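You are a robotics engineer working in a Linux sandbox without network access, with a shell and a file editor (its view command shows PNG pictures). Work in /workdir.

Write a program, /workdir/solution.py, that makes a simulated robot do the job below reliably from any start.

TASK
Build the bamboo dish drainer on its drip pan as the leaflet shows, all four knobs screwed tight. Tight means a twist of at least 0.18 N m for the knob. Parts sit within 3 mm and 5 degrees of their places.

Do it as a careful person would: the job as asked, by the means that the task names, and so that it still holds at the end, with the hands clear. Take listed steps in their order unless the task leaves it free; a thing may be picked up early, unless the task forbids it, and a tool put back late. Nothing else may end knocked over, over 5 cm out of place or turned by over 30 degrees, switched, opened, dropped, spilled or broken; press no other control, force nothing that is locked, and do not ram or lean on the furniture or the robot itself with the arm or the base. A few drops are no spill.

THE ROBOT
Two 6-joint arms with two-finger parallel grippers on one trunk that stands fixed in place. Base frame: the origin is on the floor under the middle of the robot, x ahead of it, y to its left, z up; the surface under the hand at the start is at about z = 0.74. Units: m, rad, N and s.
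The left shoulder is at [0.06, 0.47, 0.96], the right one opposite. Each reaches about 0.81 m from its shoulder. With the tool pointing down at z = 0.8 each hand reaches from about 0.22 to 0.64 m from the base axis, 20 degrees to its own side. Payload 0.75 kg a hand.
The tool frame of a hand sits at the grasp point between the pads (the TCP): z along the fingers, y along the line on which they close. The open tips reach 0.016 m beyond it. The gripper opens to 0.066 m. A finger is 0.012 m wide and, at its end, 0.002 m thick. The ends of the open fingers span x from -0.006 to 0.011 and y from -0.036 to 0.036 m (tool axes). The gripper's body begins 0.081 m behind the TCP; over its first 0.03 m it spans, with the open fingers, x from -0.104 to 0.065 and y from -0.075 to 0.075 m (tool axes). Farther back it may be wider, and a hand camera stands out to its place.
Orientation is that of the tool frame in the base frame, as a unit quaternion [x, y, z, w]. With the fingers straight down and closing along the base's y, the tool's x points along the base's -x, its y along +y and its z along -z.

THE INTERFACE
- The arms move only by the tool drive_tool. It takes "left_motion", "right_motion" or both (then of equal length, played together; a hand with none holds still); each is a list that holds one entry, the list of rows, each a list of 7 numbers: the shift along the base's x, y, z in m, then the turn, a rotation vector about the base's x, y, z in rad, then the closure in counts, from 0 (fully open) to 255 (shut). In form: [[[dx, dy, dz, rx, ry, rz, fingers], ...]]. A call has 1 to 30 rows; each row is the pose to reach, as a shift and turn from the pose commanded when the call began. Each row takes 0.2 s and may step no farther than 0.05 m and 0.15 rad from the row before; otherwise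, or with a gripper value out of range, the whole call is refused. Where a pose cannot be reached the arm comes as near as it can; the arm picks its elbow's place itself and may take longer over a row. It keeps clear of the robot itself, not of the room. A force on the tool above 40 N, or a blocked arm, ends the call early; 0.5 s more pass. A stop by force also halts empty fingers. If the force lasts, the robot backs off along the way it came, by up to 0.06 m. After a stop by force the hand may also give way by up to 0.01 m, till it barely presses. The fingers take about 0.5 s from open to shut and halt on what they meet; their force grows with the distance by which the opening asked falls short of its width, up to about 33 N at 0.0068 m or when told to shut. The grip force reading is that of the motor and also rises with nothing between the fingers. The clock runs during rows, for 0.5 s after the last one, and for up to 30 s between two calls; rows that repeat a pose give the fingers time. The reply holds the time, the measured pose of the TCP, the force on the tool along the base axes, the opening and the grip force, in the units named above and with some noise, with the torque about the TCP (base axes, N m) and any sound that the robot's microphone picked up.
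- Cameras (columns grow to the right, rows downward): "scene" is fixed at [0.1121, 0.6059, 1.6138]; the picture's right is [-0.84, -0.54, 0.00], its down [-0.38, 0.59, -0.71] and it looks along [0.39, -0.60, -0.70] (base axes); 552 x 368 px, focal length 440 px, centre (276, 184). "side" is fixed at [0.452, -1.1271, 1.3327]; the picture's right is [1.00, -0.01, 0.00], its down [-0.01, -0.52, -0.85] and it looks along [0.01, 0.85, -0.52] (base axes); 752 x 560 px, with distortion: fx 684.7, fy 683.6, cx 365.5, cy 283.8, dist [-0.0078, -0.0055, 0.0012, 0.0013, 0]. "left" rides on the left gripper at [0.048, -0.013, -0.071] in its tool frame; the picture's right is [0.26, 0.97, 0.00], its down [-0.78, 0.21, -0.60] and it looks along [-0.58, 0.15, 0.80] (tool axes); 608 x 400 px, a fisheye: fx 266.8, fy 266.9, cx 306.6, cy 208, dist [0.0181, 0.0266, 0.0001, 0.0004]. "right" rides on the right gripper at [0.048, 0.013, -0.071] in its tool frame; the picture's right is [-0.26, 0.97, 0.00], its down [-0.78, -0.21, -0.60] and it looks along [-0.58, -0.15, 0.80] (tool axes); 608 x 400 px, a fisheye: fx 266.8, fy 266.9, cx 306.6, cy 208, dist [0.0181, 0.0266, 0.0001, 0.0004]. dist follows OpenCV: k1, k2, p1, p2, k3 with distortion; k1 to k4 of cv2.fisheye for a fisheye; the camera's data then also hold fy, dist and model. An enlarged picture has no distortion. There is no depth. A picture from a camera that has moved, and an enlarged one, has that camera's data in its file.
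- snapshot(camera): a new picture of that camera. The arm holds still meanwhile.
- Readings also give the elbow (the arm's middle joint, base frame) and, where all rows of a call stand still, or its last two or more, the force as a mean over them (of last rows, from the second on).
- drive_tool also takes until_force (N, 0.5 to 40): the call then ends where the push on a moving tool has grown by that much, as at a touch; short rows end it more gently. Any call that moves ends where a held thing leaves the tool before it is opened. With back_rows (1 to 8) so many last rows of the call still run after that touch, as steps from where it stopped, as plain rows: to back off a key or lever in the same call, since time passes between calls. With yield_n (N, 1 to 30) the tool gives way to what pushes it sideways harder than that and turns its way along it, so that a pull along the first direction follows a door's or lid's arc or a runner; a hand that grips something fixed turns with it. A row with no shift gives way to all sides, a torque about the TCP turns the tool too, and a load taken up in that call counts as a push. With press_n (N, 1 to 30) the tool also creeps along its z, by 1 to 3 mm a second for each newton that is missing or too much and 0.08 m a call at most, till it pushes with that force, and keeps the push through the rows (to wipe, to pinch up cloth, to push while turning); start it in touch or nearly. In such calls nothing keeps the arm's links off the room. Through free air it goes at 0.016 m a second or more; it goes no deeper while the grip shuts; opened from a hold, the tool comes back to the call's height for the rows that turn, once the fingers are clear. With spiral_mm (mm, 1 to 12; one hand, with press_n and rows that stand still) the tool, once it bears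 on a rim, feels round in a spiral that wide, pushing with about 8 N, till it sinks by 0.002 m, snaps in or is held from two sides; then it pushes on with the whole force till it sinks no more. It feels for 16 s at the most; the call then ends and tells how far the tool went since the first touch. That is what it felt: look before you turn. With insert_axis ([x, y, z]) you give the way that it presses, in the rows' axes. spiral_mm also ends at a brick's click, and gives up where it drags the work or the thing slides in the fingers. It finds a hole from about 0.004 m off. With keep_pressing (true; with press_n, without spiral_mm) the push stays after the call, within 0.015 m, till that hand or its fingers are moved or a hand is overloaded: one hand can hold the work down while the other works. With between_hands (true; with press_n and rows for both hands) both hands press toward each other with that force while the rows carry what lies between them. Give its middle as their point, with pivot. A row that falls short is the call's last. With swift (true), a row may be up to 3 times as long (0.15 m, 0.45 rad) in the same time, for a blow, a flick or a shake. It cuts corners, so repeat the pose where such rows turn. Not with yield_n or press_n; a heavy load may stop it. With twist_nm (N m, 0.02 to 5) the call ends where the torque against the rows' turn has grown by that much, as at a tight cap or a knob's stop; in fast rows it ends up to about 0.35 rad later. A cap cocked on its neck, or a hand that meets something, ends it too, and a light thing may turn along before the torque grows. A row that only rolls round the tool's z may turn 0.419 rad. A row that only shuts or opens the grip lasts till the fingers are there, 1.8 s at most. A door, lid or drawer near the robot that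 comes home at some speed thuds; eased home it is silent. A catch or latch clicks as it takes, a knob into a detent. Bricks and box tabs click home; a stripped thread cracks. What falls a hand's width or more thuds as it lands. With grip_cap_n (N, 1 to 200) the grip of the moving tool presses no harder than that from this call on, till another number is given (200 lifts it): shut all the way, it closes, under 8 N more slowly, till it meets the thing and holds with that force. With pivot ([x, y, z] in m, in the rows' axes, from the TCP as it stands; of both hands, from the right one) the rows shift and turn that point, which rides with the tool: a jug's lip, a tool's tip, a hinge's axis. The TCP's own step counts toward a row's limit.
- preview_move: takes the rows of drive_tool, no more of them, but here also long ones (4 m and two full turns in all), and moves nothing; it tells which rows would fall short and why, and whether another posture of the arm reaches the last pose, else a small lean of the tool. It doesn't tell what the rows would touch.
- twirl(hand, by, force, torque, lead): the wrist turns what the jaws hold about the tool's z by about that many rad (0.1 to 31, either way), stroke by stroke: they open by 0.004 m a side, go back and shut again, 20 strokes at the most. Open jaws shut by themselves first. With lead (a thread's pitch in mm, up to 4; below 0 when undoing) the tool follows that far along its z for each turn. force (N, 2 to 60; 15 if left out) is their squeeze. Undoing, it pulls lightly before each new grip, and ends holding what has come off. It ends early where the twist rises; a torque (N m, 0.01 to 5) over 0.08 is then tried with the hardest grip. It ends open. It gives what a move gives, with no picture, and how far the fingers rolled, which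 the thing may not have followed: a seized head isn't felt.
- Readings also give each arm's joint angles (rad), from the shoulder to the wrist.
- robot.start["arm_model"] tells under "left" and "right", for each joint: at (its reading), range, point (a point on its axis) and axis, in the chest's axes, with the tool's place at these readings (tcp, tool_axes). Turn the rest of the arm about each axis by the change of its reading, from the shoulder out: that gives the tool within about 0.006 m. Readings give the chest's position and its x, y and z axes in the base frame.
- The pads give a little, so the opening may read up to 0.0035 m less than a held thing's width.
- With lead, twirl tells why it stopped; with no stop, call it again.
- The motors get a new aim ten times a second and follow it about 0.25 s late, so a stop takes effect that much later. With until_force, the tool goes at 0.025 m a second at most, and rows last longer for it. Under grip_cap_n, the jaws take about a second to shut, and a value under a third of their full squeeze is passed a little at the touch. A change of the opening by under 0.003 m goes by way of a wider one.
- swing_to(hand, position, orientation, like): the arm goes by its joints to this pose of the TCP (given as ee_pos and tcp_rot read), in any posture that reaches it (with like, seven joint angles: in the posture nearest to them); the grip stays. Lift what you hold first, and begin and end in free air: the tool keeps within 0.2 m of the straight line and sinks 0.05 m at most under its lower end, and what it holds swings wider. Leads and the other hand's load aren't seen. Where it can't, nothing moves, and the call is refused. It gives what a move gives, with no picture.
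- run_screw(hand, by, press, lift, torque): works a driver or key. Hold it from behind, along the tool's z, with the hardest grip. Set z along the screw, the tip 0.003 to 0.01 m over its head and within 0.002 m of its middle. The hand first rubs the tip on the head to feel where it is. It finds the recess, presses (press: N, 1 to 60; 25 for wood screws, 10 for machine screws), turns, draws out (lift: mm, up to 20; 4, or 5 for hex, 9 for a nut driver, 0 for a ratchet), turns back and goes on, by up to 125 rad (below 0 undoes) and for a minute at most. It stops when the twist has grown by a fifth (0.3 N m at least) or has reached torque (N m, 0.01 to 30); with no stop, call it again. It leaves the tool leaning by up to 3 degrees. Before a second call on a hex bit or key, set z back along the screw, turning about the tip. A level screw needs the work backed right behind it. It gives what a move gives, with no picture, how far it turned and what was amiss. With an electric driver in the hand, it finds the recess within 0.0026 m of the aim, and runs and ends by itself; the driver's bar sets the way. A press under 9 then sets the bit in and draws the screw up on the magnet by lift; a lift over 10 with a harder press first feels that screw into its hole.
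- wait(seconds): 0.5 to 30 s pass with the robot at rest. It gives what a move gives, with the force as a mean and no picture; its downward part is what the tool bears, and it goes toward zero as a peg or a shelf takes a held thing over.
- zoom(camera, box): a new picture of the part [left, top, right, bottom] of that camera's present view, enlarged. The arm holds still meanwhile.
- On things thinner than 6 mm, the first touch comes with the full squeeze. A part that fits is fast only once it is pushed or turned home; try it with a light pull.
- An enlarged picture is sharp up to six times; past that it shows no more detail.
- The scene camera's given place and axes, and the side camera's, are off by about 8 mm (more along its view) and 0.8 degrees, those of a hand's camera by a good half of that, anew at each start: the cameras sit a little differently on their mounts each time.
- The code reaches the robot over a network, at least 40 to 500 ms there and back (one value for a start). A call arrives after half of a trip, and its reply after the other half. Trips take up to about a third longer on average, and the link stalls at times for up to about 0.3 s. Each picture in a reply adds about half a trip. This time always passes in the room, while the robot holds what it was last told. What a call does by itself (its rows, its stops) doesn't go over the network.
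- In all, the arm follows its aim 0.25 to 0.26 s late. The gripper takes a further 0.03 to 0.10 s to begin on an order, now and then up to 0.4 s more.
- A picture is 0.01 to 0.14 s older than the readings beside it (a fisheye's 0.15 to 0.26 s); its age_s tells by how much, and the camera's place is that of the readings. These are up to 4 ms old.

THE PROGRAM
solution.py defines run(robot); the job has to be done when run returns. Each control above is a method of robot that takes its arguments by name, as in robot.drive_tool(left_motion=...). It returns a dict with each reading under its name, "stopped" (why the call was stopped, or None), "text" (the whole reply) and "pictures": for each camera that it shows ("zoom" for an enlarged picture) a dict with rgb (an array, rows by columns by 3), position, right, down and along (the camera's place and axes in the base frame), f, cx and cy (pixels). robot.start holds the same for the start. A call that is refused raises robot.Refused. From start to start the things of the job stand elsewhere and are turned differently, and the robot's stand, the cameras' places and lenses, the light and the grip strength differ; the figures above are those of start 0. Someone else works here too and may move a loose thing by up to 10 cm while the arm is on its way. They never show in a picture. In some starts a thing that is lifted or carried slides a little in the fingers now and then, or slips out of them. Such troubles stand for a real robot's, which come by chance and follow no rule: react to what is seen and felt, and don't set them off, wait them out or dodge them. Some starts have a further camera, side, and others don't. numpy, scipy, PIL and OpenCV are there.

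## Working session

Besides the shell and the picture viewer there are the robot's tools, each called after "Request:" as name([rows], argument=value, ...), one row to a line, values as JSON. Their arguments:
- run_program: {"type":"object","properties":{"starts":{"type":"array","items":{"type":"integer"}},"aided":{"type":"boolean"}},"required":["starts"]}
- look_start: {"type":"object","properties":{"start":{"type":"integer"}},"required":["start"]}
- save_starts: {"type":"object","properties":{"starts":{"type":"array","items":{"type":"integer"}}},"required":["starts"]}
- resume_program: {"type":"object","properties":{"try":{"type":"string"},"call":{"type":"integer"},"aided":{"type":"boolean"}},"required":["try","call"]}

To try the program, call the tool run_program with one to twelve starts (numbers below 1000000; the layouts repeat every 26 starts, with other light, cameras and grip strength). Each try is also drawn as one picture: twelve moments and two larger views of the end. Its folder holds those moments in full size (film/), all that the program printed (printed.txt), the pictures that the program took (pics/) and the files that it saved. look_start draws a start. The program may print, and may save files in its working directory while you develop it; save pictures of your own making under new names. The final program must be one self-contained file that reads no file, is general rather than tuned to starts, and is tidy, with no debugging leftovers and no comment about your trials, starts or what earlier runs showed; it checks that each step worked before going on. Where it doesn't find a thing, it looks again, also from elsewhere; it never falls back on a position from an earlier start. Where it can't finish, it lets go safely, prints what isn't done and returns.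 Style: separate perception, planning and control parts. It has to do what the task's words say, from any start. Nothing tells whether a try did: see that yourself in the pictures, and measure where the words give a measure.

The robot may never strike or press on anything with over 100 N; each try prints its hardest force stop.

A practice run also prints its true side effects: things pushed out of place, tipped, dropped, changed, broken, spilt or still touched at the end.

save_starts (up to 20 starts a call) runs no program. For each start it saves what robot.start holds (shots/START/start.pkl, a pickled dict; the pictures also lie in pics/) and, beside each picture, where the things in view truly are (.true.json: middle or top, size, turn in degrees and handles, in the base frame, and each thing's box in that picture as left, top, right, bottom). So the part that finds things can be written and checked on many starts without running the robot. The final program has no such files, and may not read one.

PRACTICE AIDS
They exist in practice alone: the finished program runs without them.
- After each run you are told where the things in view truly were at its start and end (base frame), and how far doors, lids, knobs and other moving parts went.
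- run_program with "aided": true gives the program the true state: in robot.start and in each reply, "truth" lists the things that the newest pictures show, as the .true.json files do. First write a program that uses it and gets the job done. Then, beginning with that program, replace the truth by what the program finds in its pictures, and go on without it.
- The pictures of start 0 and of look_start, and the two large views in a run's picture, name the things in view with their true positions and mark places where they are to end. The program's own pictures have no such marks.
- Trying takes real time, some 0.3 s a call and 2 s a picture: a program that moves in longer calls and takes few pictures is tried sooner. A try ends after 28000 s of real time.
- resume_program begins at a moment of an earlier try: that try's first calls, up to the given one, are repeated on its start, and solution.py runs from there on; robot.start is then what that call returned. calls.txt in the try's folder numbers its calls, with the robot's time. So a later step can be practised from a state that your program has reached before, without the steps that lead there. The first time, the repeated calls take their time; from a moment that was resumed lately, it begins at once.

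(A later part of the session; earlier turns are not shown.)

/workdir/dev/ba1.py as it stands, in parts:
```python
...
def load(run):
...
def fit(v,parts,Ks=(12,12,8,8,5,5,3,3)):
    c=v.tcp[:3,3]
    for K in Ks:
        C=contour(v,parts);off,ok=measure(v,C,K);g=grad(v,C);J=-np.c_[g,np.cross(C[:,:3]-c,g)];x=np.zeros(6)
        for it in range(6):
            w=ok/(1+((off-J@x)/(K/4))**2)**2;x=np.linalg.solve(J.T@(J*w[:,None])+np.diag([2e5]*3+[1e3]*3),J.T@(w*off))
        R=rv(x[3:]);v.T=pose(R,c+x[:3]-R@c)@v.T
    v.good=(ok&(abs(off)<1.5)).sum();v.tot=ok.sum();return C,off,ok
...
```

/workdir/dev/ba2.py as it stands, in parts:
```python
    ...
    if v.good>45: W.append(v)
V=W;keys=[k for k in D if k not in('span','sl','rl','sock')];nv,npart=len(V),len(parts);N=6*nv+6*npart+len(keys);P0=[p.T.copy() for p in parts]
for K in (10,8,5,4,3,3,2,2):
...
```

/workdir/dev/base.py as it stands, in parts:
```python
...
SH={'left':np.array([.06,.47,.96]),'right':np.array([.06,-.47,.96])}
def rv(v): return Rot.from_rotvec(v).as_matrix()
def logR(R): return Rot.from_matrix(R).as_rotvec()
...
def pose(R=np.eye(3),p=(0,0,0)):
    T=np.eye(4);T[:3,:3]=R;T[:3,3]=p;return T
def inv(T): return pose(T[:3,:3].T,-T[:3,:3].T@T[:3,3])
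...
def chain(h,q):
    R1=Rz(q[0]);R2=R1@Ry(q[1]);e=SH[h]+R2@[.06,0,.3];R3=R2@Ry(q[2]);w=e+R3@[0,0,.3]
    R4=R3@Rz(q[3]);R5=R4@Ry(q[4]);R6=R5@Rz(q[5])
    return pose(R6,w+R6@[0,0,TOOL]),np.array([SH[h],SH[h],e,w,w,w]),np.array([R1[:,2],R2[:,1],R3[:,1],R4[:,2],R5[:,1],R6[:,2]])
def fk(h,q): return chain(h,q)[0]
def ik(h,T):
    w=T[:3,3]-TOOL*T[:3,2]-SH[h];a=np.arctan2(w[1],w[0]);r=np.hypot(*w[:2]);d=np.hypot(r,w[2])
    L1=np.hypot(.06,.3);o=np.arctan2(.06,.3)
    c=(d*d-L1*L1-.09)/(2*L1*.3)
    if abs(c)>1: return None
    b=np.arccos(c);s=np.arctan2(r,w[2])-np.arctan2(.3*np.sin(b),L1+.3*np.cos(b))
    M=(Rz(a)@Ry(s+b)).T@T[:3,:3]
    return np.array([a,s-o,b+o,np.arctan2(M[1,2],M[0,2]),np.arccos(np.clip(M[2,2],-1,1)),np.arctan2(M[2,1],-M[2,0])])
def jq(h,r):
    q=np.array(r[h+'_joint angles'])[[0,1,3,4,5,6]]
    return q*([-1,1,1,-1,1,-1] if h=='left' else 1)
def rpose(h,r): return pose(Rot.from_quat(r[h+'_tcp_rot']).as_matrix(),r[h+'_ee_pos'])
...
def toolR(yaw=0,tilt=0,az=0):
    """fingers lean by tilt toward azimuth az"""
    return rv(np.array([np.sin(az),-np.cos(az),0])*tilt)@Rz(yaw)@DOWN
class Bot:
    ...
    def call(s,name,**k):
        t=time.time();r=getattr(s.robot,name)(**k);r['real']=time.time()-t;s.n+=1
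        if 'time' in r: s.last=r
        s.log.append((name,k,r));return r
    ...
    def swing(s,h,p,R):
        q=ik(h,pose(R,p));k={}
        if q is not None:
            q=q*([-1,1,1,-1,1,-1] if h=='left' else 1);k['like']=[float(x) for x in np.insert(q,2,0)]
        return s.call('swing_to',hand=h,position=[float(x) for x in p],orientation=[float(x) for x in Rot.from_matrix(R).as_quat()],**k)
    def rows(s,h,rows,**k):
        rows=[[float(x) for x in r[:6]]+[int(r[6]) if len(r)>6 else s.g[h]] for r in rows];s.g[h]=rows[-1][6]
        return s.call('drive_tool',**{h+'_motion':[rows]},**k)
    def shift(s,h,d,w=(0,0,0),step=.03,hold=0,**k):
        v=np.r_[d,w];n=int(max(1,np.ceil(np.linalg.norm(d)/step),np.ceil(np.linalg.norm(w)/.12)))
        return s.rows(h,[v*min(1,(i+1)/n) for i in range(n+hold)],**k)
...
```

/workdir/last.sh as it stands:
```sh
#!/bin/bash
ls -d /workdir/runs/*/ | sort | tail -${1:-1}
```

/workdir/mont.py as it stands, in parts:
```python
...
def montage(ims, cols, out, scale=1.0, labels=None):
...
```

View /workdir/pics/m1.png

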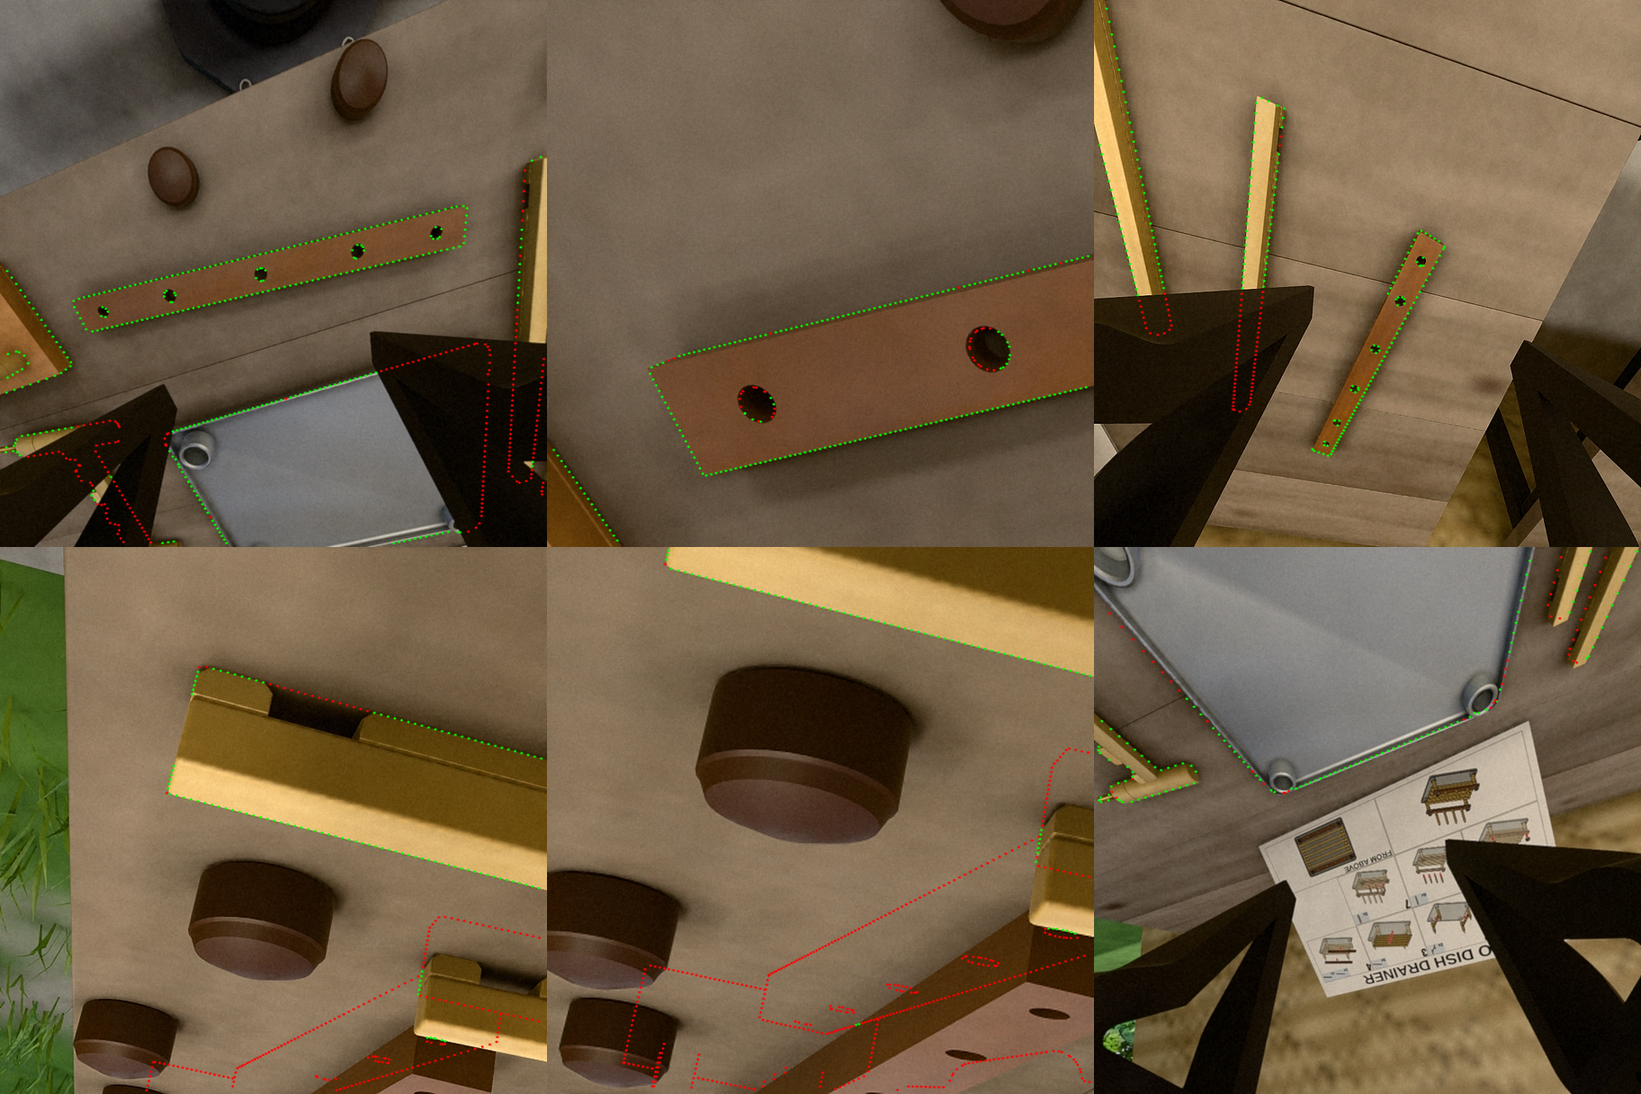

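```bash
cd /workdir; export OMP_NUM_THREADS=1; python3 -c "
import pickle;D=pickle.load(open('dev/dims.pkl','rb'));D['sock']=.115;D['panin']=.011;D['panr']=.012;pickle.dump(D,open('dev/dims.pkl','wb'))"; sed -i "s/'rl','sock')/'rl','sock','panin')/" dev/ba2.py; (python3 dev/ba2.py runs/005_start3 | tail -2) & (python3 dev/ba2.py runs/005_start21 | tail -2); wait
cat > dev/kin1.py <<'EOF'
from base import *
from scipy.optimize import least_squares
import sys
def grav(h,q):
    T,P,A=chain(h,q);coms=[(P[1]+P[2])/2,(P[2]+P[3])/2,P[3]+T[:3,2]*.08-T[:3,0]*0.0];m=[.8,.73,.6]
    return np.array([sum(A[j]@np.cross(c-P[j],[0,0,-9.81*mm]) for k,(c,mm) in enumerate(zip(coms,m)) if k>=min(j-1,2)) for j in range(6)])
def jac(h,q):
    T,P,A=chain(h,q);return np.vstack([np.cross(A,T[:3,3]-P).T,A.T])
for run in ('runs/005_start0','runs/005_start3','runs/005_start21'):
  F=pickle.load(open(run+'/fit.pkl','rb'))
  for h in('right','left'):
    V=[v for v in F if v['h']==h and v['good']>150 and v['good']>.85*v['tot'] and v['f']<320]
    M=np.mean([inv(v['tcp'])@v['T0'] for v in V],0);M[:3,:3]=Rot.from_matrix(M[:3,:3]).as_matrix()
    for v in V:
        v['Tr']=v['T0']@inv(M);v['qq']=ik(h,v['Tr']);v['g']=grav(h,v['qq']);v['tau']=jac(h,v['qq']).T@np.r_[v['r'][h+'_force'],v['r'][h+'_torque']]
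    if h=='right' and run[-1]=='0': print('q diff',np.std([v['qq']-v['q'] for v in V],0),np.mean([v['qq']-v['q'] for v in V],0),M)
    for name,use in (('off',[]),('grav',[12,13,14,15]),('grav+base',list(range(12,21))),('all',list(range(12,27)))):
        ix=list(range(11))+use
        def res(y):
            x=np.zeros(27);x[ix]=y;o=[]
            for v in V:
                dq=np.r_[x[:5],0]+np.r_[0,x[12:16],0]*v['g']+x[21:27]*v['tau']
                T=pose(rv([x[19],x[20],0]),x[16:19]+SH[h]-rv([x[19],x[20],0])@SH[h])@fk(h,v['qq']+dq)@pose(rv(x[5:8]),x[8:11]);Tt=v['T']@inv(M)
                o.append(np.r_[(Tt[:3,3]-T[:3,3])*1000,np.degrees(logR(Tt[:3,:3]@T[:3,:3].T))*4])
            return np.r_[np.ravel(o),y*3]
        s=least_squares(res,np.zeros(len(ix)),loss='soft_l1');r=s.fun[:6*len(V)].reshape(-1,6)/[1,1,1,4,4,4]
        print(run[-7:],h,len(V),name,'rms',r.std(0).round(2))
        if name in('grav','all'): print('      ',(s.x*1000).round(1))
EOF
python3 dev/kin1.py
```

```text
2 22931 24661 0.13217194160904158
{'span': 85.0, 'post': 87.35, 'stud': 2.12, 'bar0': 31.6, 'bar1': 44.98, 'tooth': 52.16, 'bary': 5.84, 'pitch': 29.99, 'notch': 6.74, 'sock': 115.0, 'rim': 12.94, 'panr': 13.36, 'panin': 11.0, 'pantop': 0.9, 'hole': 115.16, 'holer': 3.45, 'pegr': 4.08, 'p3': 65.03, 'p4': 52.15, 'knobr': 14.0, 'knobh': 16.0, 'knobt': 19.0, 'knobq': 12.0, 'bx': 84.8, 'by': 39.91, 'bz': 19.97, 'tip': 2.81, 'cone': 12.22, 'postr': 9.72, 'slatw': 5.75, 'railw': 10.87, 'pr': 6.37, 'sl': 133.0, 'rl': 133.0}
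2 23109 24604 0.13211430755921566
{'span': 85.0, 'post': 87.34, 'stud': 2.21, 'bar0': 31.55, 'bar1': 45.1, 'tooth': 52.26, 'bary': 5.83, 'pitch': 30.0, 'notch': 6.7, 'sock': 115.0, 'rim': 12.65, 'panr': 13.06, 'panin': 11.0, 'pantop': 0.87, 'hole': 115.13, 'holer': 3.35, 'pegr': 3.96, 'p3': 64.98, 'p4': 52.16, 'knobr': 14.0, 'knobh': 16.0, 'knobt': 19.0, 'knobq': 12.0, 'bx': 84.87, 'by': 39.93, 'bz': 20.14, 'tip': 2.87, 'cone': 12.16, 'postr': 9.86, 'slatw': 5.81, 'railw': 10.84, 'pr': 6.4, 'sl': 133.0, 'rl': 133.0}
q diff [0.0007 0.0012 0.002  0.0007 0.001  0.0009] [ 0.     -0.0011  0.0013 -0.0007 -0.0008  0.0008] [[-0.2559 -0.7757 -0.5769  0.0479]
 [ 0.9667 -0.2051 -0.153   0.0126]
 [ 0.0004 -0.5969  0.8023 -0.0708]
 [ 0.      0.      0.      1.    ]]
_start0 right 30 off rms [1.29 0.63 0.77 0.07 0.11 0.06]
_start0 right 30 grav rms [1.31 0.65 0.42 0.08 0.16 0.05]
       [-24.6 -20.1  17.3  63.9 -12.7  -1.    2.7  12.7   0.1   1.4  -2.6   1.   -1.2   8.3   7.8]
_start0 right 30 grav+base rms [0.36 0.23 0.24 0.04 0.08 0.03]
_start0 right 30 all rms [0.35 0.22 0.24 0.04 0.08 0.03]
       [-20.5   7.   -1.9  61.9 -11.6  -0.6   3.3  17.   -0.1   1.4  -4.5  -0.3  -0.3  -3.2   4.7  -3.3  -3.   -0.2   4.2  -3.9  -0.   -0.2   0.2   1.   -0.2   0.7]
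_start0 left 29 off rms [0.61 0.64 0.39 0.07 0.06 0.05]
_start0 left 29 grav rms [0.59 0.62 0.36 0.08 0.06 0.04]
       [  7.4  16.5 -13.2 -15.2  25.4   2.4  -8.   30.7  -3.4  -2.4  -2.9  -0.5  -2.4  -5.   -7.5]
_start0 left 29 grav+base rms [0.26 0.32 0.27 0.06 0.04 0.03]
_start0 left 29 all rms [0.25 0.31 0.27 0.06 0.04 0.03]
       [  4.4  -0.7  -1.1 -15.5  19.4   2.4  -9.   28.2  -2.9  -2.5  -1.4   0.4  -0.7   3.6  -0.4   3.6   0.    1.5   0.9   1.3   0.2   0.2  -0.2   0.9   0.1  -0. ]
_start3 right 27 off rms [0.93 1.21 1.02 0.11 0.12 0.07]
_start3 right 27 grav rms [0.8  1.19 0.77 0.13 0.14 0.07]
       [ 16.6 -24.7   9.  -30.3 -33.5   1.9   3.3 -32.    1.9  -1.    5.    1.2   5.1  14.7 -12.7]
_start3 right 27 grav+base rms [0.23 0.55 0.7  0.08 0.07 0.05]
_start3 right 27 all rms [0.24 0.54 0.69 0.07 0.07 0.05]
       [  9.4   7.3  -0.5 -28.2 -31.2   1.    4.3 -39.6   1.4  -1.2   3.2  -0.5   0.8   1.2  -7.5  -5.9   1.2  -0.1  -0.5  -5.   -0.2   0.2  -0.1  -0.7   0.3  -1.6]
_start3 left 30 off rms [0.93 1.57 0.78 0.09 0.16 0.06]
_start3 left 30 grav rms [0.82 1.61 0.43 0.12 0.12 0.04]
       [-16.4 -27.6  17.4  20.7 -45.5  -9.6  -4.1 -55.8   7.2  -0.9   0.3   1.9   2.6  21.2 -15.4]
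_start3 left 30 grav+base rms [0.77 0.38 0.23 0.06 0.06 0.03]
_start3 left 30 all rms [0.76 0.39 0.22 0.06 0.06 0.03]
       [ -1.9   5.3   2.8  17.7 -41.9  -8.8  -2.3 -41.2   6.8  -0.6   0.5   0.1  -1.4   8.2   3.5  -8.5  -3.4   2.8   2.1  -2.4  -0.1   0.    0.1   1.   -0.3  -3.4]
start21 right 28 off rms [0.87 0.68 0.79 0.16 0.14 0.1 ]
start21 right 28 grav rms [0.84 0.62 0.77 0.16 0.16 0.09]
       [ -20.8   -5.    -4.6   54.4    6.5   -4.    -3.8 -113.3   -0.7   -3.8    2.6   -0.1    1.5   15.2    5.8]
start21 right 28 grav+base rms [0.34 0.47 0.47 0.13 0.11 0.05]
start21 right 28 all rms [0.35 0.43 0.47 0.13 0.11 0.05]
       [ -14.4   -8.6   -9.8   50.2    8.9   -2.9   -3.3 -106.4   -0.7   -3.7   -0.1   -0.     1.1   -4.4   -6.3   -0.2   -2.7   -3.     2.6    8.5   -0.8    0.1    0.1    0.6
    0.1   -6.5]
start21 left 29 off rms [0.39 0.43 0.18 0.05 0.06 0.02]
start21 left 29 grav rms [0.36 0.44 0.18 0.06 0.05 0.03]
       [-14.8  -0.2   0.9  31.7  -1.2  -6.1   0.3  33.6   1.7  -1.2  -2.4   0.2  -1.1   7.9  -4.5]
start21 left 29 grav+base rms [0.3  0.25 0.18 0.03 0.04 0.02]
start21 left 29 all rms [0.29 0.25 0.18 0.03 0.04 0.02]
       [-9.9 -1.2 -1.5 31.9 -3.2 -5.8  0.4 38.6  1.8 -1.1 -1.7  0.  -0.2  5.7  1.7 -1.7 -2.1  1.7  1.8  3.4 -0.3  0.3 -0.2 -0.6 -0.  -2.4]
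```

```bash
cd /workdir
cat >> dev/base.py <<'EOF'
def jac(h,q):
    T,P,A=chain(h,q);return np.vstack([np.cross(A,T[:3,3]-P).T,A.T])
EOF
cat > dev/kin2.py <<'EOF'
from base import *
def feats(h,q):
    T,P,A=chain(h,q);g=np.array([0,0,-1.]);L=[P[2]-P[1],P[3]-P[2],T[:3,2]*.1,T[:3,0]*.1]
    return np.array([[A[j]@np.cross(l,g)*(k>=min(j-1,2)) for k,l in enumerate(L)] for j in range(6)])
for run in ('runs/005_start0','runs/005_start3','runs/005_start21'):
  log=pickle.load(open(run+'/log.pkl','rb'))
  for h in ('right','left'):
    E=[];TA=[];G=[];DQ=[];qp=jq(h,log[0][2]);dr=[]
    for i,(n,k,r) in enumerate(log):
        if n=='swing_to' and k['hand']==h and log[i+1][0]=='wait':
            r0=r;r=log[i+1][2];qc=ik(h,pose(Rot.from_quat(k['orientation']).as_matrix(),k['position']));q=ik(h,rpose(h,r))
            E.append(q-qc);TA.append(jac(h,q).T@np.r_[r[h+'_force'],r[h+'_torque']]);G.append(feats(h,q));DQ.append(np.sign(q-qp));qp=q;dr.append(np.array(r[h+'_ee_pos'])-r0[h+'_ee_pos'])
    E,TA,G,DQ=map(np.array,(E,TA,G,DQ));print(run,h,'drift',np.std(dr,0))
    for j in range(6):
        A=np.c_[TA[:,j],np.ones(len(E))*(j in(0,)),G[:,j]];c=np.linalg.lstsq(A,E[:,j],rcond=None)[0]
        print('  j',j+1,'err mean %.4f sd %.4f'%(E[:,j].mean(),E[:,j].std()),'tau mean %.2f sd %.2f'%(TA[:,j].mean(),TA[:,j].std()),'fric %.2f'%np.mean(-TA[:,j]*DQ[:,j]),'coef',c,'res %.4f'%(E[:,j]-A@c).std())
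EOF
python3 dev/kin2.py
```

```text
runs/005_start0 right drift [0.0005 0.0002 0.0003]
  j 1 err mean -0.0005 sd 0.0027 tau mean -0.04 sd 0.38 fric 0.08 coef [ 0.0008 -0.0005  0.      0.      0.      0.    ] res 0.0026
  j 2 err mean 0.0186 sd 0.0132 tau mean 0.32 sd 0.58 fric -0.38 coef [-0.0123 -0.     -0.0375  0.1073  0.1499  0.0419] res 0.0105
  j 3 err mean 0.0078 sd 0.0095 tau mean 0.06 sd 1.90 fric 1.70 coef [ 0.0041 -0.      0.      0.0246 -0.0152 -0.0085] res 0.0052
  j 4 err mean -0.0005 sd 0.0048 tau mean -0.02 sd 0.13 fric 0.02 coef [ 0.0085 -0.      0.      0.      0.1895  0.0034] res 0.0036
  j 5 err mean -0.0001 sd 0.0052 tau mean 0.08 sd 1.44 fric -0.71 coef [-0.0015  0.      0.      0.      0.1932  0.011 ] res 0.0041
  j 6 err mean -0.0009 sd 0.0046 tau mean -0.01 sd 0.03 fric 0.02 coef [ 0.0658  0.      0.      0.     -0.     -0.0957] res 0.0043
runs/005_start0 left drift [0.0006 0.001  0.0007]
  j 1 err mean 0.0001 sd 0.0023 tau mean -0.04 sd 0.37 fric -0.01 coef [0.0005 0.0001 0.     0.     0.     0.    ] res 0.0023
  j 2 err mean 0.0181 sd 0.0121 tau mean 0.32 sd 0.49 fric -0.20 coef [-0.0073 -0.     -0.1672  0.1801  0.1043 -0.0177] res 0.0095
  j 3 err mean 0.0085 sd 0.0070 tau mean 0.21 sd 1.64 fric 1.29 coef [ 0.0032  0.      0.      0.0297 -0.015   0.0127] res 0.0046
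  j 4 err mean 0.0004 sd 0.0042 tau mean -0.00 sd 0.13 fric 0.02 coef [ 0.0027 -0.      0.      0.      0.189   0.0083] res 0.0029
  j 5 err mean 0.0001 sd 0.0046 tau mean 0.14 sd 1.34 fric -0.06 coef [0.     0.     0.     0.     0.1646 0.0123] res 0.0042
  j 6 err mean 0.0004 sd 0.0049 tau mean 0.00 sd 0.03 fric 0.01 coef [0.0702 0.     0.     0.     0.     0.0436] res 0.0045
runs/005_start3 right drift [0.0007 0.0004 0.0006]
  j 1 err mean -0.0005 sd 0.0016 tau mean -0.05 sd 0.38 fric 0.01 coef [ 0.0002 -0.0005  0.      0.      0.      0.    ] res 0.0016
  j 2 err mean 0.0179 sd 0.0122 tau mean 0.43 sd 0.66 fric -0.24 coef [-0.0035  0.     -0.0575  0.1096  0.1308  0.0421] res 0.0110
  j 3 err mean 0.0089 sd 0.0088 tau mean 0.18 sd 1.87 fric 1.75 coef [ 0.0036 -0.     -0.      0.0252 -0.1302 -0.0261] res 0.0045
  j 4 err mean 0.0004 sd 0.0029 tau mean -0.02 sd 0.11 fric -0.02 coef [-0.0022  0.      0.      0.      0.1314  0.0023] res 0.0020
  j 5 err mean -0.0002 sd 0.0053 tau mean 0.16 sd 1.40 fric -0.73 coef [-0.0011 -0.      0.      0.      0.2648  0.0193] res 0.0040
  j 6 err mean -0.0012 sd 0.0044 tau mean -0.01 sd 0.02 fric 0.01 coef [ 0.0589  0.      0.      0.     -0.     -0.0828] res 0.0042
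runs/005_start3 left drift [0.0006 0.0012 0.0003]
  j 1 err mean -0.0001 sd 0.0016 tau mean -0.01 sd 0.27 fric -0.01 coef [ 0.0012 -0.0001  0.      0.      0.      0.    ] res 0.0015
  j 2 err mean 0.0182 sd 0.0114 tau mean 0.37 sd 0.58 fric -0.14 coef [-0.0007  0.     -0.1809  0.1803  0.1354 -0.0255] res 0.0094
  j 3 err mean 0.0089 sd 0.0066 tau mean 0.30 sd 1.71 fric 1.61 coef [ 0.0031 -0.      0.      0.0306 -0.0191  0.0141] res 0.0038
  j 4 err mean 0.0004 sd 0.0025 tau mean 0.02 sd 0.12 fric 0.03 coef [0.0022 0.     0.     0.     0.1034 0.0048] res 0.0020
  j 5 err mean 0.0010 sd 0.0039 tau mean 0.21 sd 1.33 fric 0.06 coef [ 0.0005  0.      0.      0.      0.1123 -0.0078] res 0.0035
  j 6 err mean 0.0007 sd 0.0036 tau mean -0.00 sd 0.03 fric 0.01 coef [ 0.0578  0.      0.      0.      0.     -0.0098] res 0.0032
runs/005_start21 right drift [0.0005 0.0003 0.0003]
  j 1 err mean -0.0004 sd 0.0027 tau mean -0.05 sd 0.31 fric 0.06 coef [ 0.0001 -0.0004  0.      0.      0.      0.    ] res 0.0027
  j 2 err mean 0.0189 sd 0.0116 tau mean 0.16 sd 0.63 fric -0.17 coef [-0.0089 -0.     -0.0712  0.1191 -0.0503  0.0148] res 0.0098
  j 3 err mean 0.0068 sd 0.0070 tau mean -0.12 sd 1.65 fric 1.41 coef [0.0033 0.     0.     0.027  0.1276 0.0215] res 0.0046
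  j 4 err mean -0.0008 sd 0.0034 tau mean -0.01 sd 0.12 fric 0.01 coef [-0.0042  0.      0.      0.      0.1437 -0.0051] res 0.0022
  j 5 err mean 0.0007 sd 0.0037 tau mean -0.06 sd 1.28 fric -0.55 coef [-0.0006  0.      0.      0.     -0.0211 -0.006 ] res 0.0036
  j 6 err mean -0.0002 sd 0.0040 tau mean -0.00 sd 0.02 fric -0.00 coef [-0.0212  0.      0.      0.     -0.     -0.028 ] res 0.0039
runs/005_start21 left drift [0.0006 0.0014 0.0006]
  j 1 err mean -0.0001 sd 0.0015 tau mean -0.04 sd 0.28 fric -0.01 coef [ 0.0017 -0.      0.      0.      0.      0.    ] res 0.0014
  j 2 err mean 0.0177 sd 0.0126 tau mean 0.40 sd 0.58 fric -0.12 coef [-0.0017  0.     -0.1957  0.1892  0.1929 -0.0243] res 0.0105
  j 3 err mean 0.0099 sd 0.0075 tau mean 0.39 sd 1.64 fric 1.47 coef [ 0.0038  0.      0.      0.033  -0.0663  0.0132] res 0.0038
  j 4 err mean 0.0010 sd 0.0029 tau mean 0.01 sd 0.12 fric 0.07 coef [ 0.0104  0.      0.      0.      0.1207 -0.0152] res 0.0020
  j 5 err mean -0.0003 sd 0.0059 tau mean 0.26 sd 1.27 fric -0.01 coef [-0.0006 -0.      0.      0.      0.2469  0.0111] res 0.0050
  j 6 err mean 0.0006 sd 0.0046 tau mean 0.00 sd 0.02 fric 0.01 coef [0.0503 0.     0.     0.     0.     0.0556] res 0.0043
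```

```bash
cd /workdir; cat >> dev/base.py <<'EOF'
class JBot(Bot):
    def __init__(s,robot): super().__init__(robot);s.qc={}
    def swingq(s,h,q):
        T=fk(h,q);s.swing(h,T[:3,3],T[:3,:3]);s.qc[h]=np.array(q)
    def qrows(s,h,Q,g=None,**k):
        T0=fk(h,s.qc[h]);rows=[]
        for q in Q:
            T=fk(h,q);rows.append(np.r_[T[:3,3]-T0[:3,3],logR(T[:3,:3]@T0[:3,:3].T),s.g[h] if g is None else g])
        r=s.rows(h,rows,**k);s.qc[h]=np.array(Q[-1]);r['qc']=s.qc[h];return r
    def q(s,h): return ik(h,s.T(h))
EOF
cat > solution.py <<'EOF'
import sys; sys.path.insert(0,'/workdir/dev')
from base import *
def run(robot):
    b=JBot(robot);h='right';out={};rng=np.random.default_rng(1)
    try:
        q0=ik(h,pose(toolR(.3),[.5,-.2,.88]));b.swingq(h,q0)
        amp=np.array([.012,.04,.03,.02,.02,.02]);L=[]
        for x in np.r_[np.linspace(0,1,11),np.linspace(.9,-1,20),np.linspace(-.9,.5,15)]:
            r=b.qrows(h,[q0+amp*x]);L.append((b.qc[h]-q0,b.q(h)-q0,jq(h,r)-q0))
        out['sweep']=np.array(L);L=[]
        A=np.array([.008,.028,.02,.012,.012,.012])
        for n in (8,14):
          for i in range(8):
            q=q0+rng.uniform(-1,1,6)*.05
            r=b.qrows(h,[(q+b.qc[h])/2]+[q+A*(-1)**k*(1-k/n) for k in range(n+1)]);e=b.q(h)-q;p=b.T(h)[:3,3]
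            b.call('wait',seconds=1);L.append((e,b.q(h)-q,np.r_[p-fk(h,q)[:3,3],b.T(h)[:3,3]-p]))
        out['dither']=np.array(L);L=[]
        for i in range(30):
            qp=b.q(h);q=q0+rng.uniform(-1,1,6)*(.08 if i<15 else .03);qs=b.qc[h]
            r=b.qrows(h,[qs+(q-qs)*t for t in (.2,.5,.75,.9,1)]);e=b.q(h)-q
            b.call('wait',seconds=1);L.append((e,b.q(h)-q,b.q(h)-qp))
        out['moves']=np.array(L)
    finally: pickle.dump(out,open('out.pkl','wb'))
EOF
python3 -c "import matplotlib" 
```

```text
Traceback (most recent call last):
  File "<string>", line 1, in <module>
    import matplotlib
ModuleNotFoundError: No module named 'matplotlib'
```

Request:
run_program(starts=[0,21], aided=true)

```text
start 0: the program ran to its end; ended at 246 s after 139 calls; force stops 0; side effects: none; picture: runs/008_start0/film.png
truly, at the start (base frame, m): drip pan middle [0.656, -0.14, 0.753], turned -90.0 degrees; end frame middle [0.61, -0.385, 0.75], turned -97.0 degrees; end frame middle [0.614, -0.557, 0.75], turned -108.0 degrees; slat middle [0.574, 0.032, 0.748], turned 2.0 degrees; slat middle [0.618, 0.072, 0.748], turned 1.0 degrees; slat middle [0.512, 0.115, 0.748], turned -2.0 degrees; slat middle [0.606, 0.154, 0.748], turned 0.0 degrees; slat middle [0.683, 0.239, 0.748], turned -7.0 degrees; four-peg rail middle [0.732, 0.346, 0.747], turned 166.0 degrees; long peg middle [0.45, -0.345, 0.803], turned -89.0 degrees; long peg middle [0.451, -0.387, 0.803], turned -89.0 degrees; long peg middle [0.451, -0.429, 0.803], turned -89.0 degrees; long peg middle [0.451, -0.471, 0.803], turned -89.0 degrees; three-peg rail middle [0.45, -0.154, 0.747], turned -95.0 degrees; short peg middle [0.408, -0.367, 0.786], turned -89.0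 degrees; short peg middle [0.409, -0.409, 0.786], turned -89.0 degrees
truly, at the end (base frame, m): drip pan middle [0.656, -0.14, 0.753], turned -90.0 degrees; end frame middle [0.61, -0.385, 0.75], turned -97.0 degrees; end frame middle [0.614, -0.557, 0.75], turned -108.0 degrees; slat middle [0.574, 0.032, 0.748], turned 2.0 degrees; slat middle [0.618, 0.072, 0.748], turned 1.0 degrees; slat middle [0.512, 0.115, 0.748], turned -2.0 degrees; slat middle [0.606, 0.154, 0.748], turned 0.0 degrees; slat middle [0.683, 0.239, 0.748], turned -7.0 degrees; four-peg rail middle [0.732, 0.346, 0.747], turned 166.0 degrees; long peg middle [0.45, -0.345, 0.803], turned -89.0 degrees; long peg middle [0.451, -0.387, 0.803], turned -89.0 degrees; long peg middle [0.451, -0.429, 0.803], turned -89.0 degrees; long peg middle [0.451, -0.471, 0.803], turned -89.0 degrees; three-peg rail middle [0.45, -0.154, 0.747], turned -95.0 degrees; short peg middle [0.408, -0.367, 0.786], turned -89.0 degrees; short peg middle [0.409, -0.409, 0.786], turned -89.0 degrees

start 21: the program ran to its end; ended at 217 s after 139 calls; force stops 0; side effects: none; picture: runs/008_start21/film.png
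truly, at the start (base frame, m): drip pan middle [0.61, -0.117, 0.753], turned -87.0 degrees; end frame middle [0.59, -0.345, 0.75], turned -94.0 degrees; end frame middle [0.668, -0.521, 0.75], turned -113.0 degrees; slat middle [0.616, 0.068, 0.748], turned 4.0 degrees; slat middle [0.544, 0.121, 0.748], turned -1.0 degrees; slat middle [0.61, 0.159, 0.748], turned -3.0 degrees; slat middle [0.632, 0.207, 0.748], turned 176.0 degrees; slat middle [0.561, 0.359, 0.748], turned -160.0 degrees; four-peg rail middle [0.58, 0.262, 0.747], turned -2.0 degrees; long peg middle [0.416, -0.344, 0.803], turned -86.0 degrees; long peg middle [0.419, -0.386, 0.803], turned -86.0 degrees; long peg middle [0.422, -0.428, 0.803], turned -86.0 degrees; long peg middle [0.425, -0.47, 0.803], turned -86.0 degrees; three-peg rail middle [0.434, -0.163, 0.747], turned -88.0 degrees; short peg middle [0.376, -0.368, 0.786], turned -86.0 degrees; short peg middle [0.379, -0.41, 0.786], turned -86.0 degrees
truly, at the end (base frame, m): drip pan middle [0.61, -0.117, 0.753], turned -87.0 degrees; end frame middle [0.59, -0.345, 0.75], turned -94.0 degrees; end frame middle [0.668, -0.521, 0.75], turned -113.0 degrees; slat middle [0.616, 0.068, 0.748], turned 4.0 degrees; slat middle [0.544, 0.121, 0.748], turned -1.0 degrees; slat middle [0.61, 0.159, 0.748], turned -3.0 degrees; slat middle [0.632, 0.207, 0.748], turned 176.0 degrees; slat middle [0.561, 0.359, 0.748], turned -160.0 degrees; four-peg rail middle [0.58, 0.262, 0.747], turned -2.0 degrees; long peg middle [0.416, -0.344, 0.803], turned -86.0 degrees; long peg middle [0.419, -0.386, 0.803], turned -86.0 degrees; long peg middle [0.422, -0.428, 0.803], turned -86.0 degrees; long peg middle [0.425, -0.47, 0.803], turned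 -86.0 degrees; three-peg rail middle [0.434, -0.163, 0.747], turned -88.0 degrees; short peg middle [0.376, -0.368, 0.786], turned -86.0 degrees; short peg middle [0.379, -0.41, 0.786], turned -86.0 degrees
```

```bash
cd /workdir; cat > dev/plot.py <<'EOF'
import numpy as np,cv2
COL=[(220,0,0),(0,0,220),(0,150,0),(200,120,0),(150,0,150),(0,150,150)]
def plot(series,title='',w=270,h=220,line=True):
    im=np.full((h,w,3),255,np.uint8);X=np.concatenate([s[0] for s in series]);Y=np.concatenate([s[1] for s in series])
    x0,x1,y0,y1=X.min(),X.max()+1e-12,Y.min(),Y.max()+1e-12
    P=lambda x,y:(int(10+(x-x0)/(x1-x0)*(w-20)),int(h-15-(y-y0)/(y1-y0)*(h-35)))
    cv2.line(im,P(x0,0),P(x1,0),(190,)*3);cv2.line(im,P(0,y0),P(0,y1),(190,)*3)
    for k,(x,y) in enumerate(series):
        pts=[P(a,b) for a,b in zip(x,y)]
        if line: cv2.polylines(im,[np.array(pts)],False,COL[k%6])
        for p in pts: cv2.circle(im,p,2,COL[k%6],-1)
    cv2.putText(im,f'{title} y {y0:.3g}..{y1:.3g}',(3,12),0,.4,(0,0,0));cv2.putText(im,f'x {x0:.3g}..{x1:.3g}',(3,h-3),0,.4,(0,0,0));cv2.rectangle(im,(0,0),(w-1,h-1),(0,0,0));return im
EOF
cat > dev/t3.py <<'EOF'
import sys;sys.path[:0]=['/workdir/dev','/workdir']
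from base import *;from plot import plot;from mont import montage
O=[pickle.load(open(d+'/out.pkl','rb')) for d in sys.argv[1:]]
ims=[plot([(o['sweep'][:,0,j]*1e3,o['sweep'][:,1,j]*1e3) for o in O],f'j{j+1}') for j in range(6)]
ims+=[plot([(o['moves'][:,2,j]*1e3,o['moves'][:,k,j]*1e3) for k in (0,1) for o in O],f'err j{j+1}',line=False) for j in range(6)]
montage(ims,6,'pics/m1.png')
for o in O:
    for d in (o['dither'][:8],o['dither'][8:]): print((d.mean(0)*1e3).round(1)[[0,2]].ravel(),(d.std(0)*1e3).round(1)[[0,2]].ravel())
EOF
python3 dev/t3.py $(./last.sh 2)
```

```text
[ -0.2  22.4  11.   -0.2  -2.3   0.1  -3.9  -2.5 -14.6   0.2   0.1   0.4] [2.  5.  6.  1.3 4.  2.5 1.2 0.8 1.8 0.2 0.1 0.3]
[  0.1  20.    7.   -0.4  -1.5   1.6  -2.9  -1.8 -12.2  -0.    0.    0.1] [2.  4.5 7.2 1.7 5.4 2.6 1.2 1.3 3.2 0.1 0.1 0.2]
[  0.6  19.4  10.9  -1.3  -4.    0.2  -3.5  -2.1 -13.1  -0.    0.    0.2] [1.2 3.5 3.3 1.1 3.  2.3 0.6 0.5 1.9 0.1 0.1 0.2]
[  0.7  19.9   7.6  -1.8  -0.7   0.2  -3.2  -2.  -12.3   0.    0.    0.1] [1.6 3.  2.7 1.  2.8 1.9 0.6 0.8 1.9 0.3 0.2 0.1]
```

View /workdir/pics/m1.png

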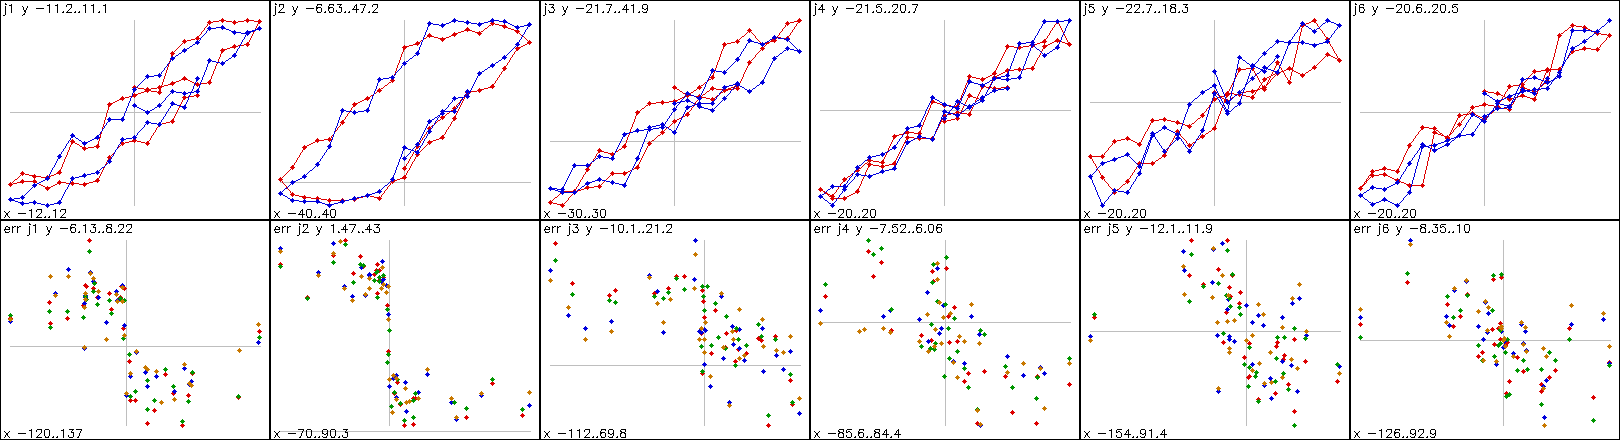

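```bash
cd /workdir; cat > solution.py <<'EOF'
import sys; sys.path.insert(0,'/workdir/dev')
from base import *
def run(robot):
    b=JBot(robot);h='right';out={};rng=np.random.default_rng(1)
    def rec(name):
        T=b.T(h);C=fk(h,b.qc[h]);r=b.last
        out.setdefault(name,[]).append(np.r_[r['time'],(T[:3,3]-C[:3,3])*1e3,logR(T[:3,:3]@C[:3,:3].T)*1e3,(b.q(h)-b.qc[h])*1e3,r[h+'_force'],r[h+'_torque'],T[:3,3],b.q(h)])
    try:
        P=lambda x,y,z:ik(h,pose(toolR(0),[x,y,z]))
        q0=P(.47,-.65,.9);b.swingq(h,P(.47,-.65,.98));b.swingq(h,q0)
        for i in range(12): b.qrows(h,[q0]*3,g=255);rec('zero')
        for i in range(30): b.qrows(h,[P(.47,-.65-.001*i,.9)]);rec('slow')
        for i in range(30): b.qrows(h,[P(.47,-.68,.9-.003*i)]);rec('down')
        for i in range(20): b.qrows(h,[P(.47,-.68,.81+d) for d in (.01,.02,.015,.01,.005,0)]);rec('repeat')
        for z in np.r_[.8:.70:-.004,.70:.8:.004]: b.qrows(h,[P(.47,-.68,z)]);rec('press')
    finally: pickle.dump(out,open('out.pkl','wb'))
EOF
```

```text
(no output)
```

Request:
run_program(starts=[0])

```text
start 0: the program ran to its end; ended at 180 s after 146 calls; force stops 2, the hardest at 42 N; side effects: none; picture: runs/009_start0/film.png
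truly, at the start (base frame, m): drip pan middle [0.656, -0.14, 0.753], turned -90.0 degrees; end frame middle [0.61, -0.385, 0.75], turned -97.0 degrees; end frame middle [0.614, -0.557, 0.75], turned -108.0 degrees; slat middle [0.574, 0.032, 0.748], turned 2.0 degrees; slat middle [0.618, 0.072, 0.748], turned 1.0 degrees; slat middle [0.512, 0.115, 0.748], turned -2.0 degrees; slat middle [0.606, 0.154, 0.748], turned 0.0 degrees; slat middle [0.683, 0.239, 0.748], turned -7.0 degrees; four-peg rail middle [0.732, 0.346, 0.747], turned 166.0 degrees; long peg middle [0.45, -0.345, 0.803], turned -89.0 degrees; long peg middle [0.451, -0.387, 0.803], turned -89.0 degrees; long peg middle [0.451, -0.429, 0.803], turned -89.0 degrees; long peg middle [0.451, -0.471, 0.803], turned -89.0 degrees; three-peg rail middle [0.45, -0.154, 0.747], turned -95.0 degrees; short peg middle [0.408, -0.367, 0.786], turned -89.0 degrees; short peg middle [0.409, -0.409, 0.786], turned -89.0 degrees
truly, at the end (base frame, m): drip pan middle [0.656, -0.14, 0.753], turned -90.0 degrees; end frame middle [0.61, -0.385, 0.75], turned -97.0 degrees; end frame middle [0.614, -0.557, 0.75], turned -108.0 degrees; slat middle [0.574, 0.032, 0.748], turned 2.0 degrees; slat middle [0.618, 0.072, 0.748], turned 1.0 degrees; slat middle [0.512, 0.115, 0.748], turned -2.0 degrees; slat middle [0.606, 0.154, 0.748], turned 0.0 degrees; slat middle [0.683, 0.239, 0.748], turned -7.0 degrees; four-peg rail middle [0.732, 0.346, 0.747], turned 166.0 degrees; long peg middle [0.45, -0.345, 0.803], turned -89.0 degrees; long peg middle [0.451, -0.387, 0.803], turned -89.0 degrees; long peg middle [0.451, -0.429, 0.803], turned -89.0 degrees; long peg middle [0.451, -0.471, 0.803], turned -89.0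 degrees; three-peg rail middle [0.45, -0.154, 0.747], turned -95.0 degrees; short peg middle [0.408, -0.367, 0.786], turned -89.0 degrees; short peg middle [0.409, -0.409, 0.786], turned -89.0 degrees
```

```bash
cd /workdir; cat > dev/t3.py <<'EOF'
import sys;sys.path[:0]=['/workdir/dev','/workdir']
from base import *;from plot import plot;from mont import montage
o=pickle.load(open(sys.argv[1]+'/out.pkl','rb'));ims=[]
for k,d in o.items():
    d=np.array(d);t=d[:,0]-d[0,0]
    for nm,a in (('pos',1),('rot',4),('j123',7),('j456',10),('F',13)): ims.append(plot([(t,d[:,a+j]) for j in range(3)],k+' '+nm,w=330,h=200))
montage(ims,5,'pics/m1.png')
print(np.array(o['press'])[4:40:3,7:22].round(3))
EOF
python3 dev/t3.py $(./last.sh 1)
```

```text
[[  -0.02     1.359    5.007   -2.365    1.667    1.439    1.9     -0.1      1.4      0.07     0.15     0.03     0.468   -0.679    0.782]
 [  -0.789    4.767    3.979   -1.317    1.977   -1.947    0.       0.1      1.5      0.07     0.15     0.02     0.467   -0.679    0.769]
 [  -1.29     1.933    5.847   -0.13     1.164   -1.204    0.8     -0.7      2.4      0.1      0.18    -0.03     0.467   -0.679    0.758]
 [  -0.606  -21.018    5.741   -2.486   23.309    1.039  -10.5      4.3     24.6      0.17     0.48    -0.01     0.467   -0.679    0.756]
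 [   1.822  -50.337    9.361   -3.592   41.855    6.204   -1.8      1.3      5.8      0.14     0.25    -0.02     0.469   -0.679    0.757]
 [   1.237  -77.139   13.785   -4.781   61.547    8.419  -15.       7.      27.3      0.2      0.52    -0.03     0.469   -0.68     0.756]
 [   1.046 -105.943   18.05    -3.591   88.776    9.427   -3.8      1.4      8.3      0.11     0.25    -0.05     0.469   -0.68     0.757]
 [   1.337 -134.08    26.133   -4.785  106.145   10.523  -15.       7.6     28.8      0.18     0.63    -0.04     0.469   -0.68     0.756]
 [   2.019 -114.523   20.266   -5.984   94.245   11.994   -9.1      4.9     19.1      0.05     0.24    -0.09     0.469   -0.68     0.756]
 [   2.795  -87.146   13.939   -7.168   74.987   13.544    1.       0.       1.      -0.09    -0.09    -0.01     0.469   -0.679    0.757]
 [   2.09   -71.59    10.35    -3.605   80.013   10.424    1.9     -0.5     -3.5     -0.09    -0.15    -0.02     0.466   -0.677    0.763]
 [   2.278  -68.745    6.61    -3.54    85.381   10.494    0.       0.9     -3.8     -0.04    -0.16    -0.03     0.465   -0.677    0.774]]
```

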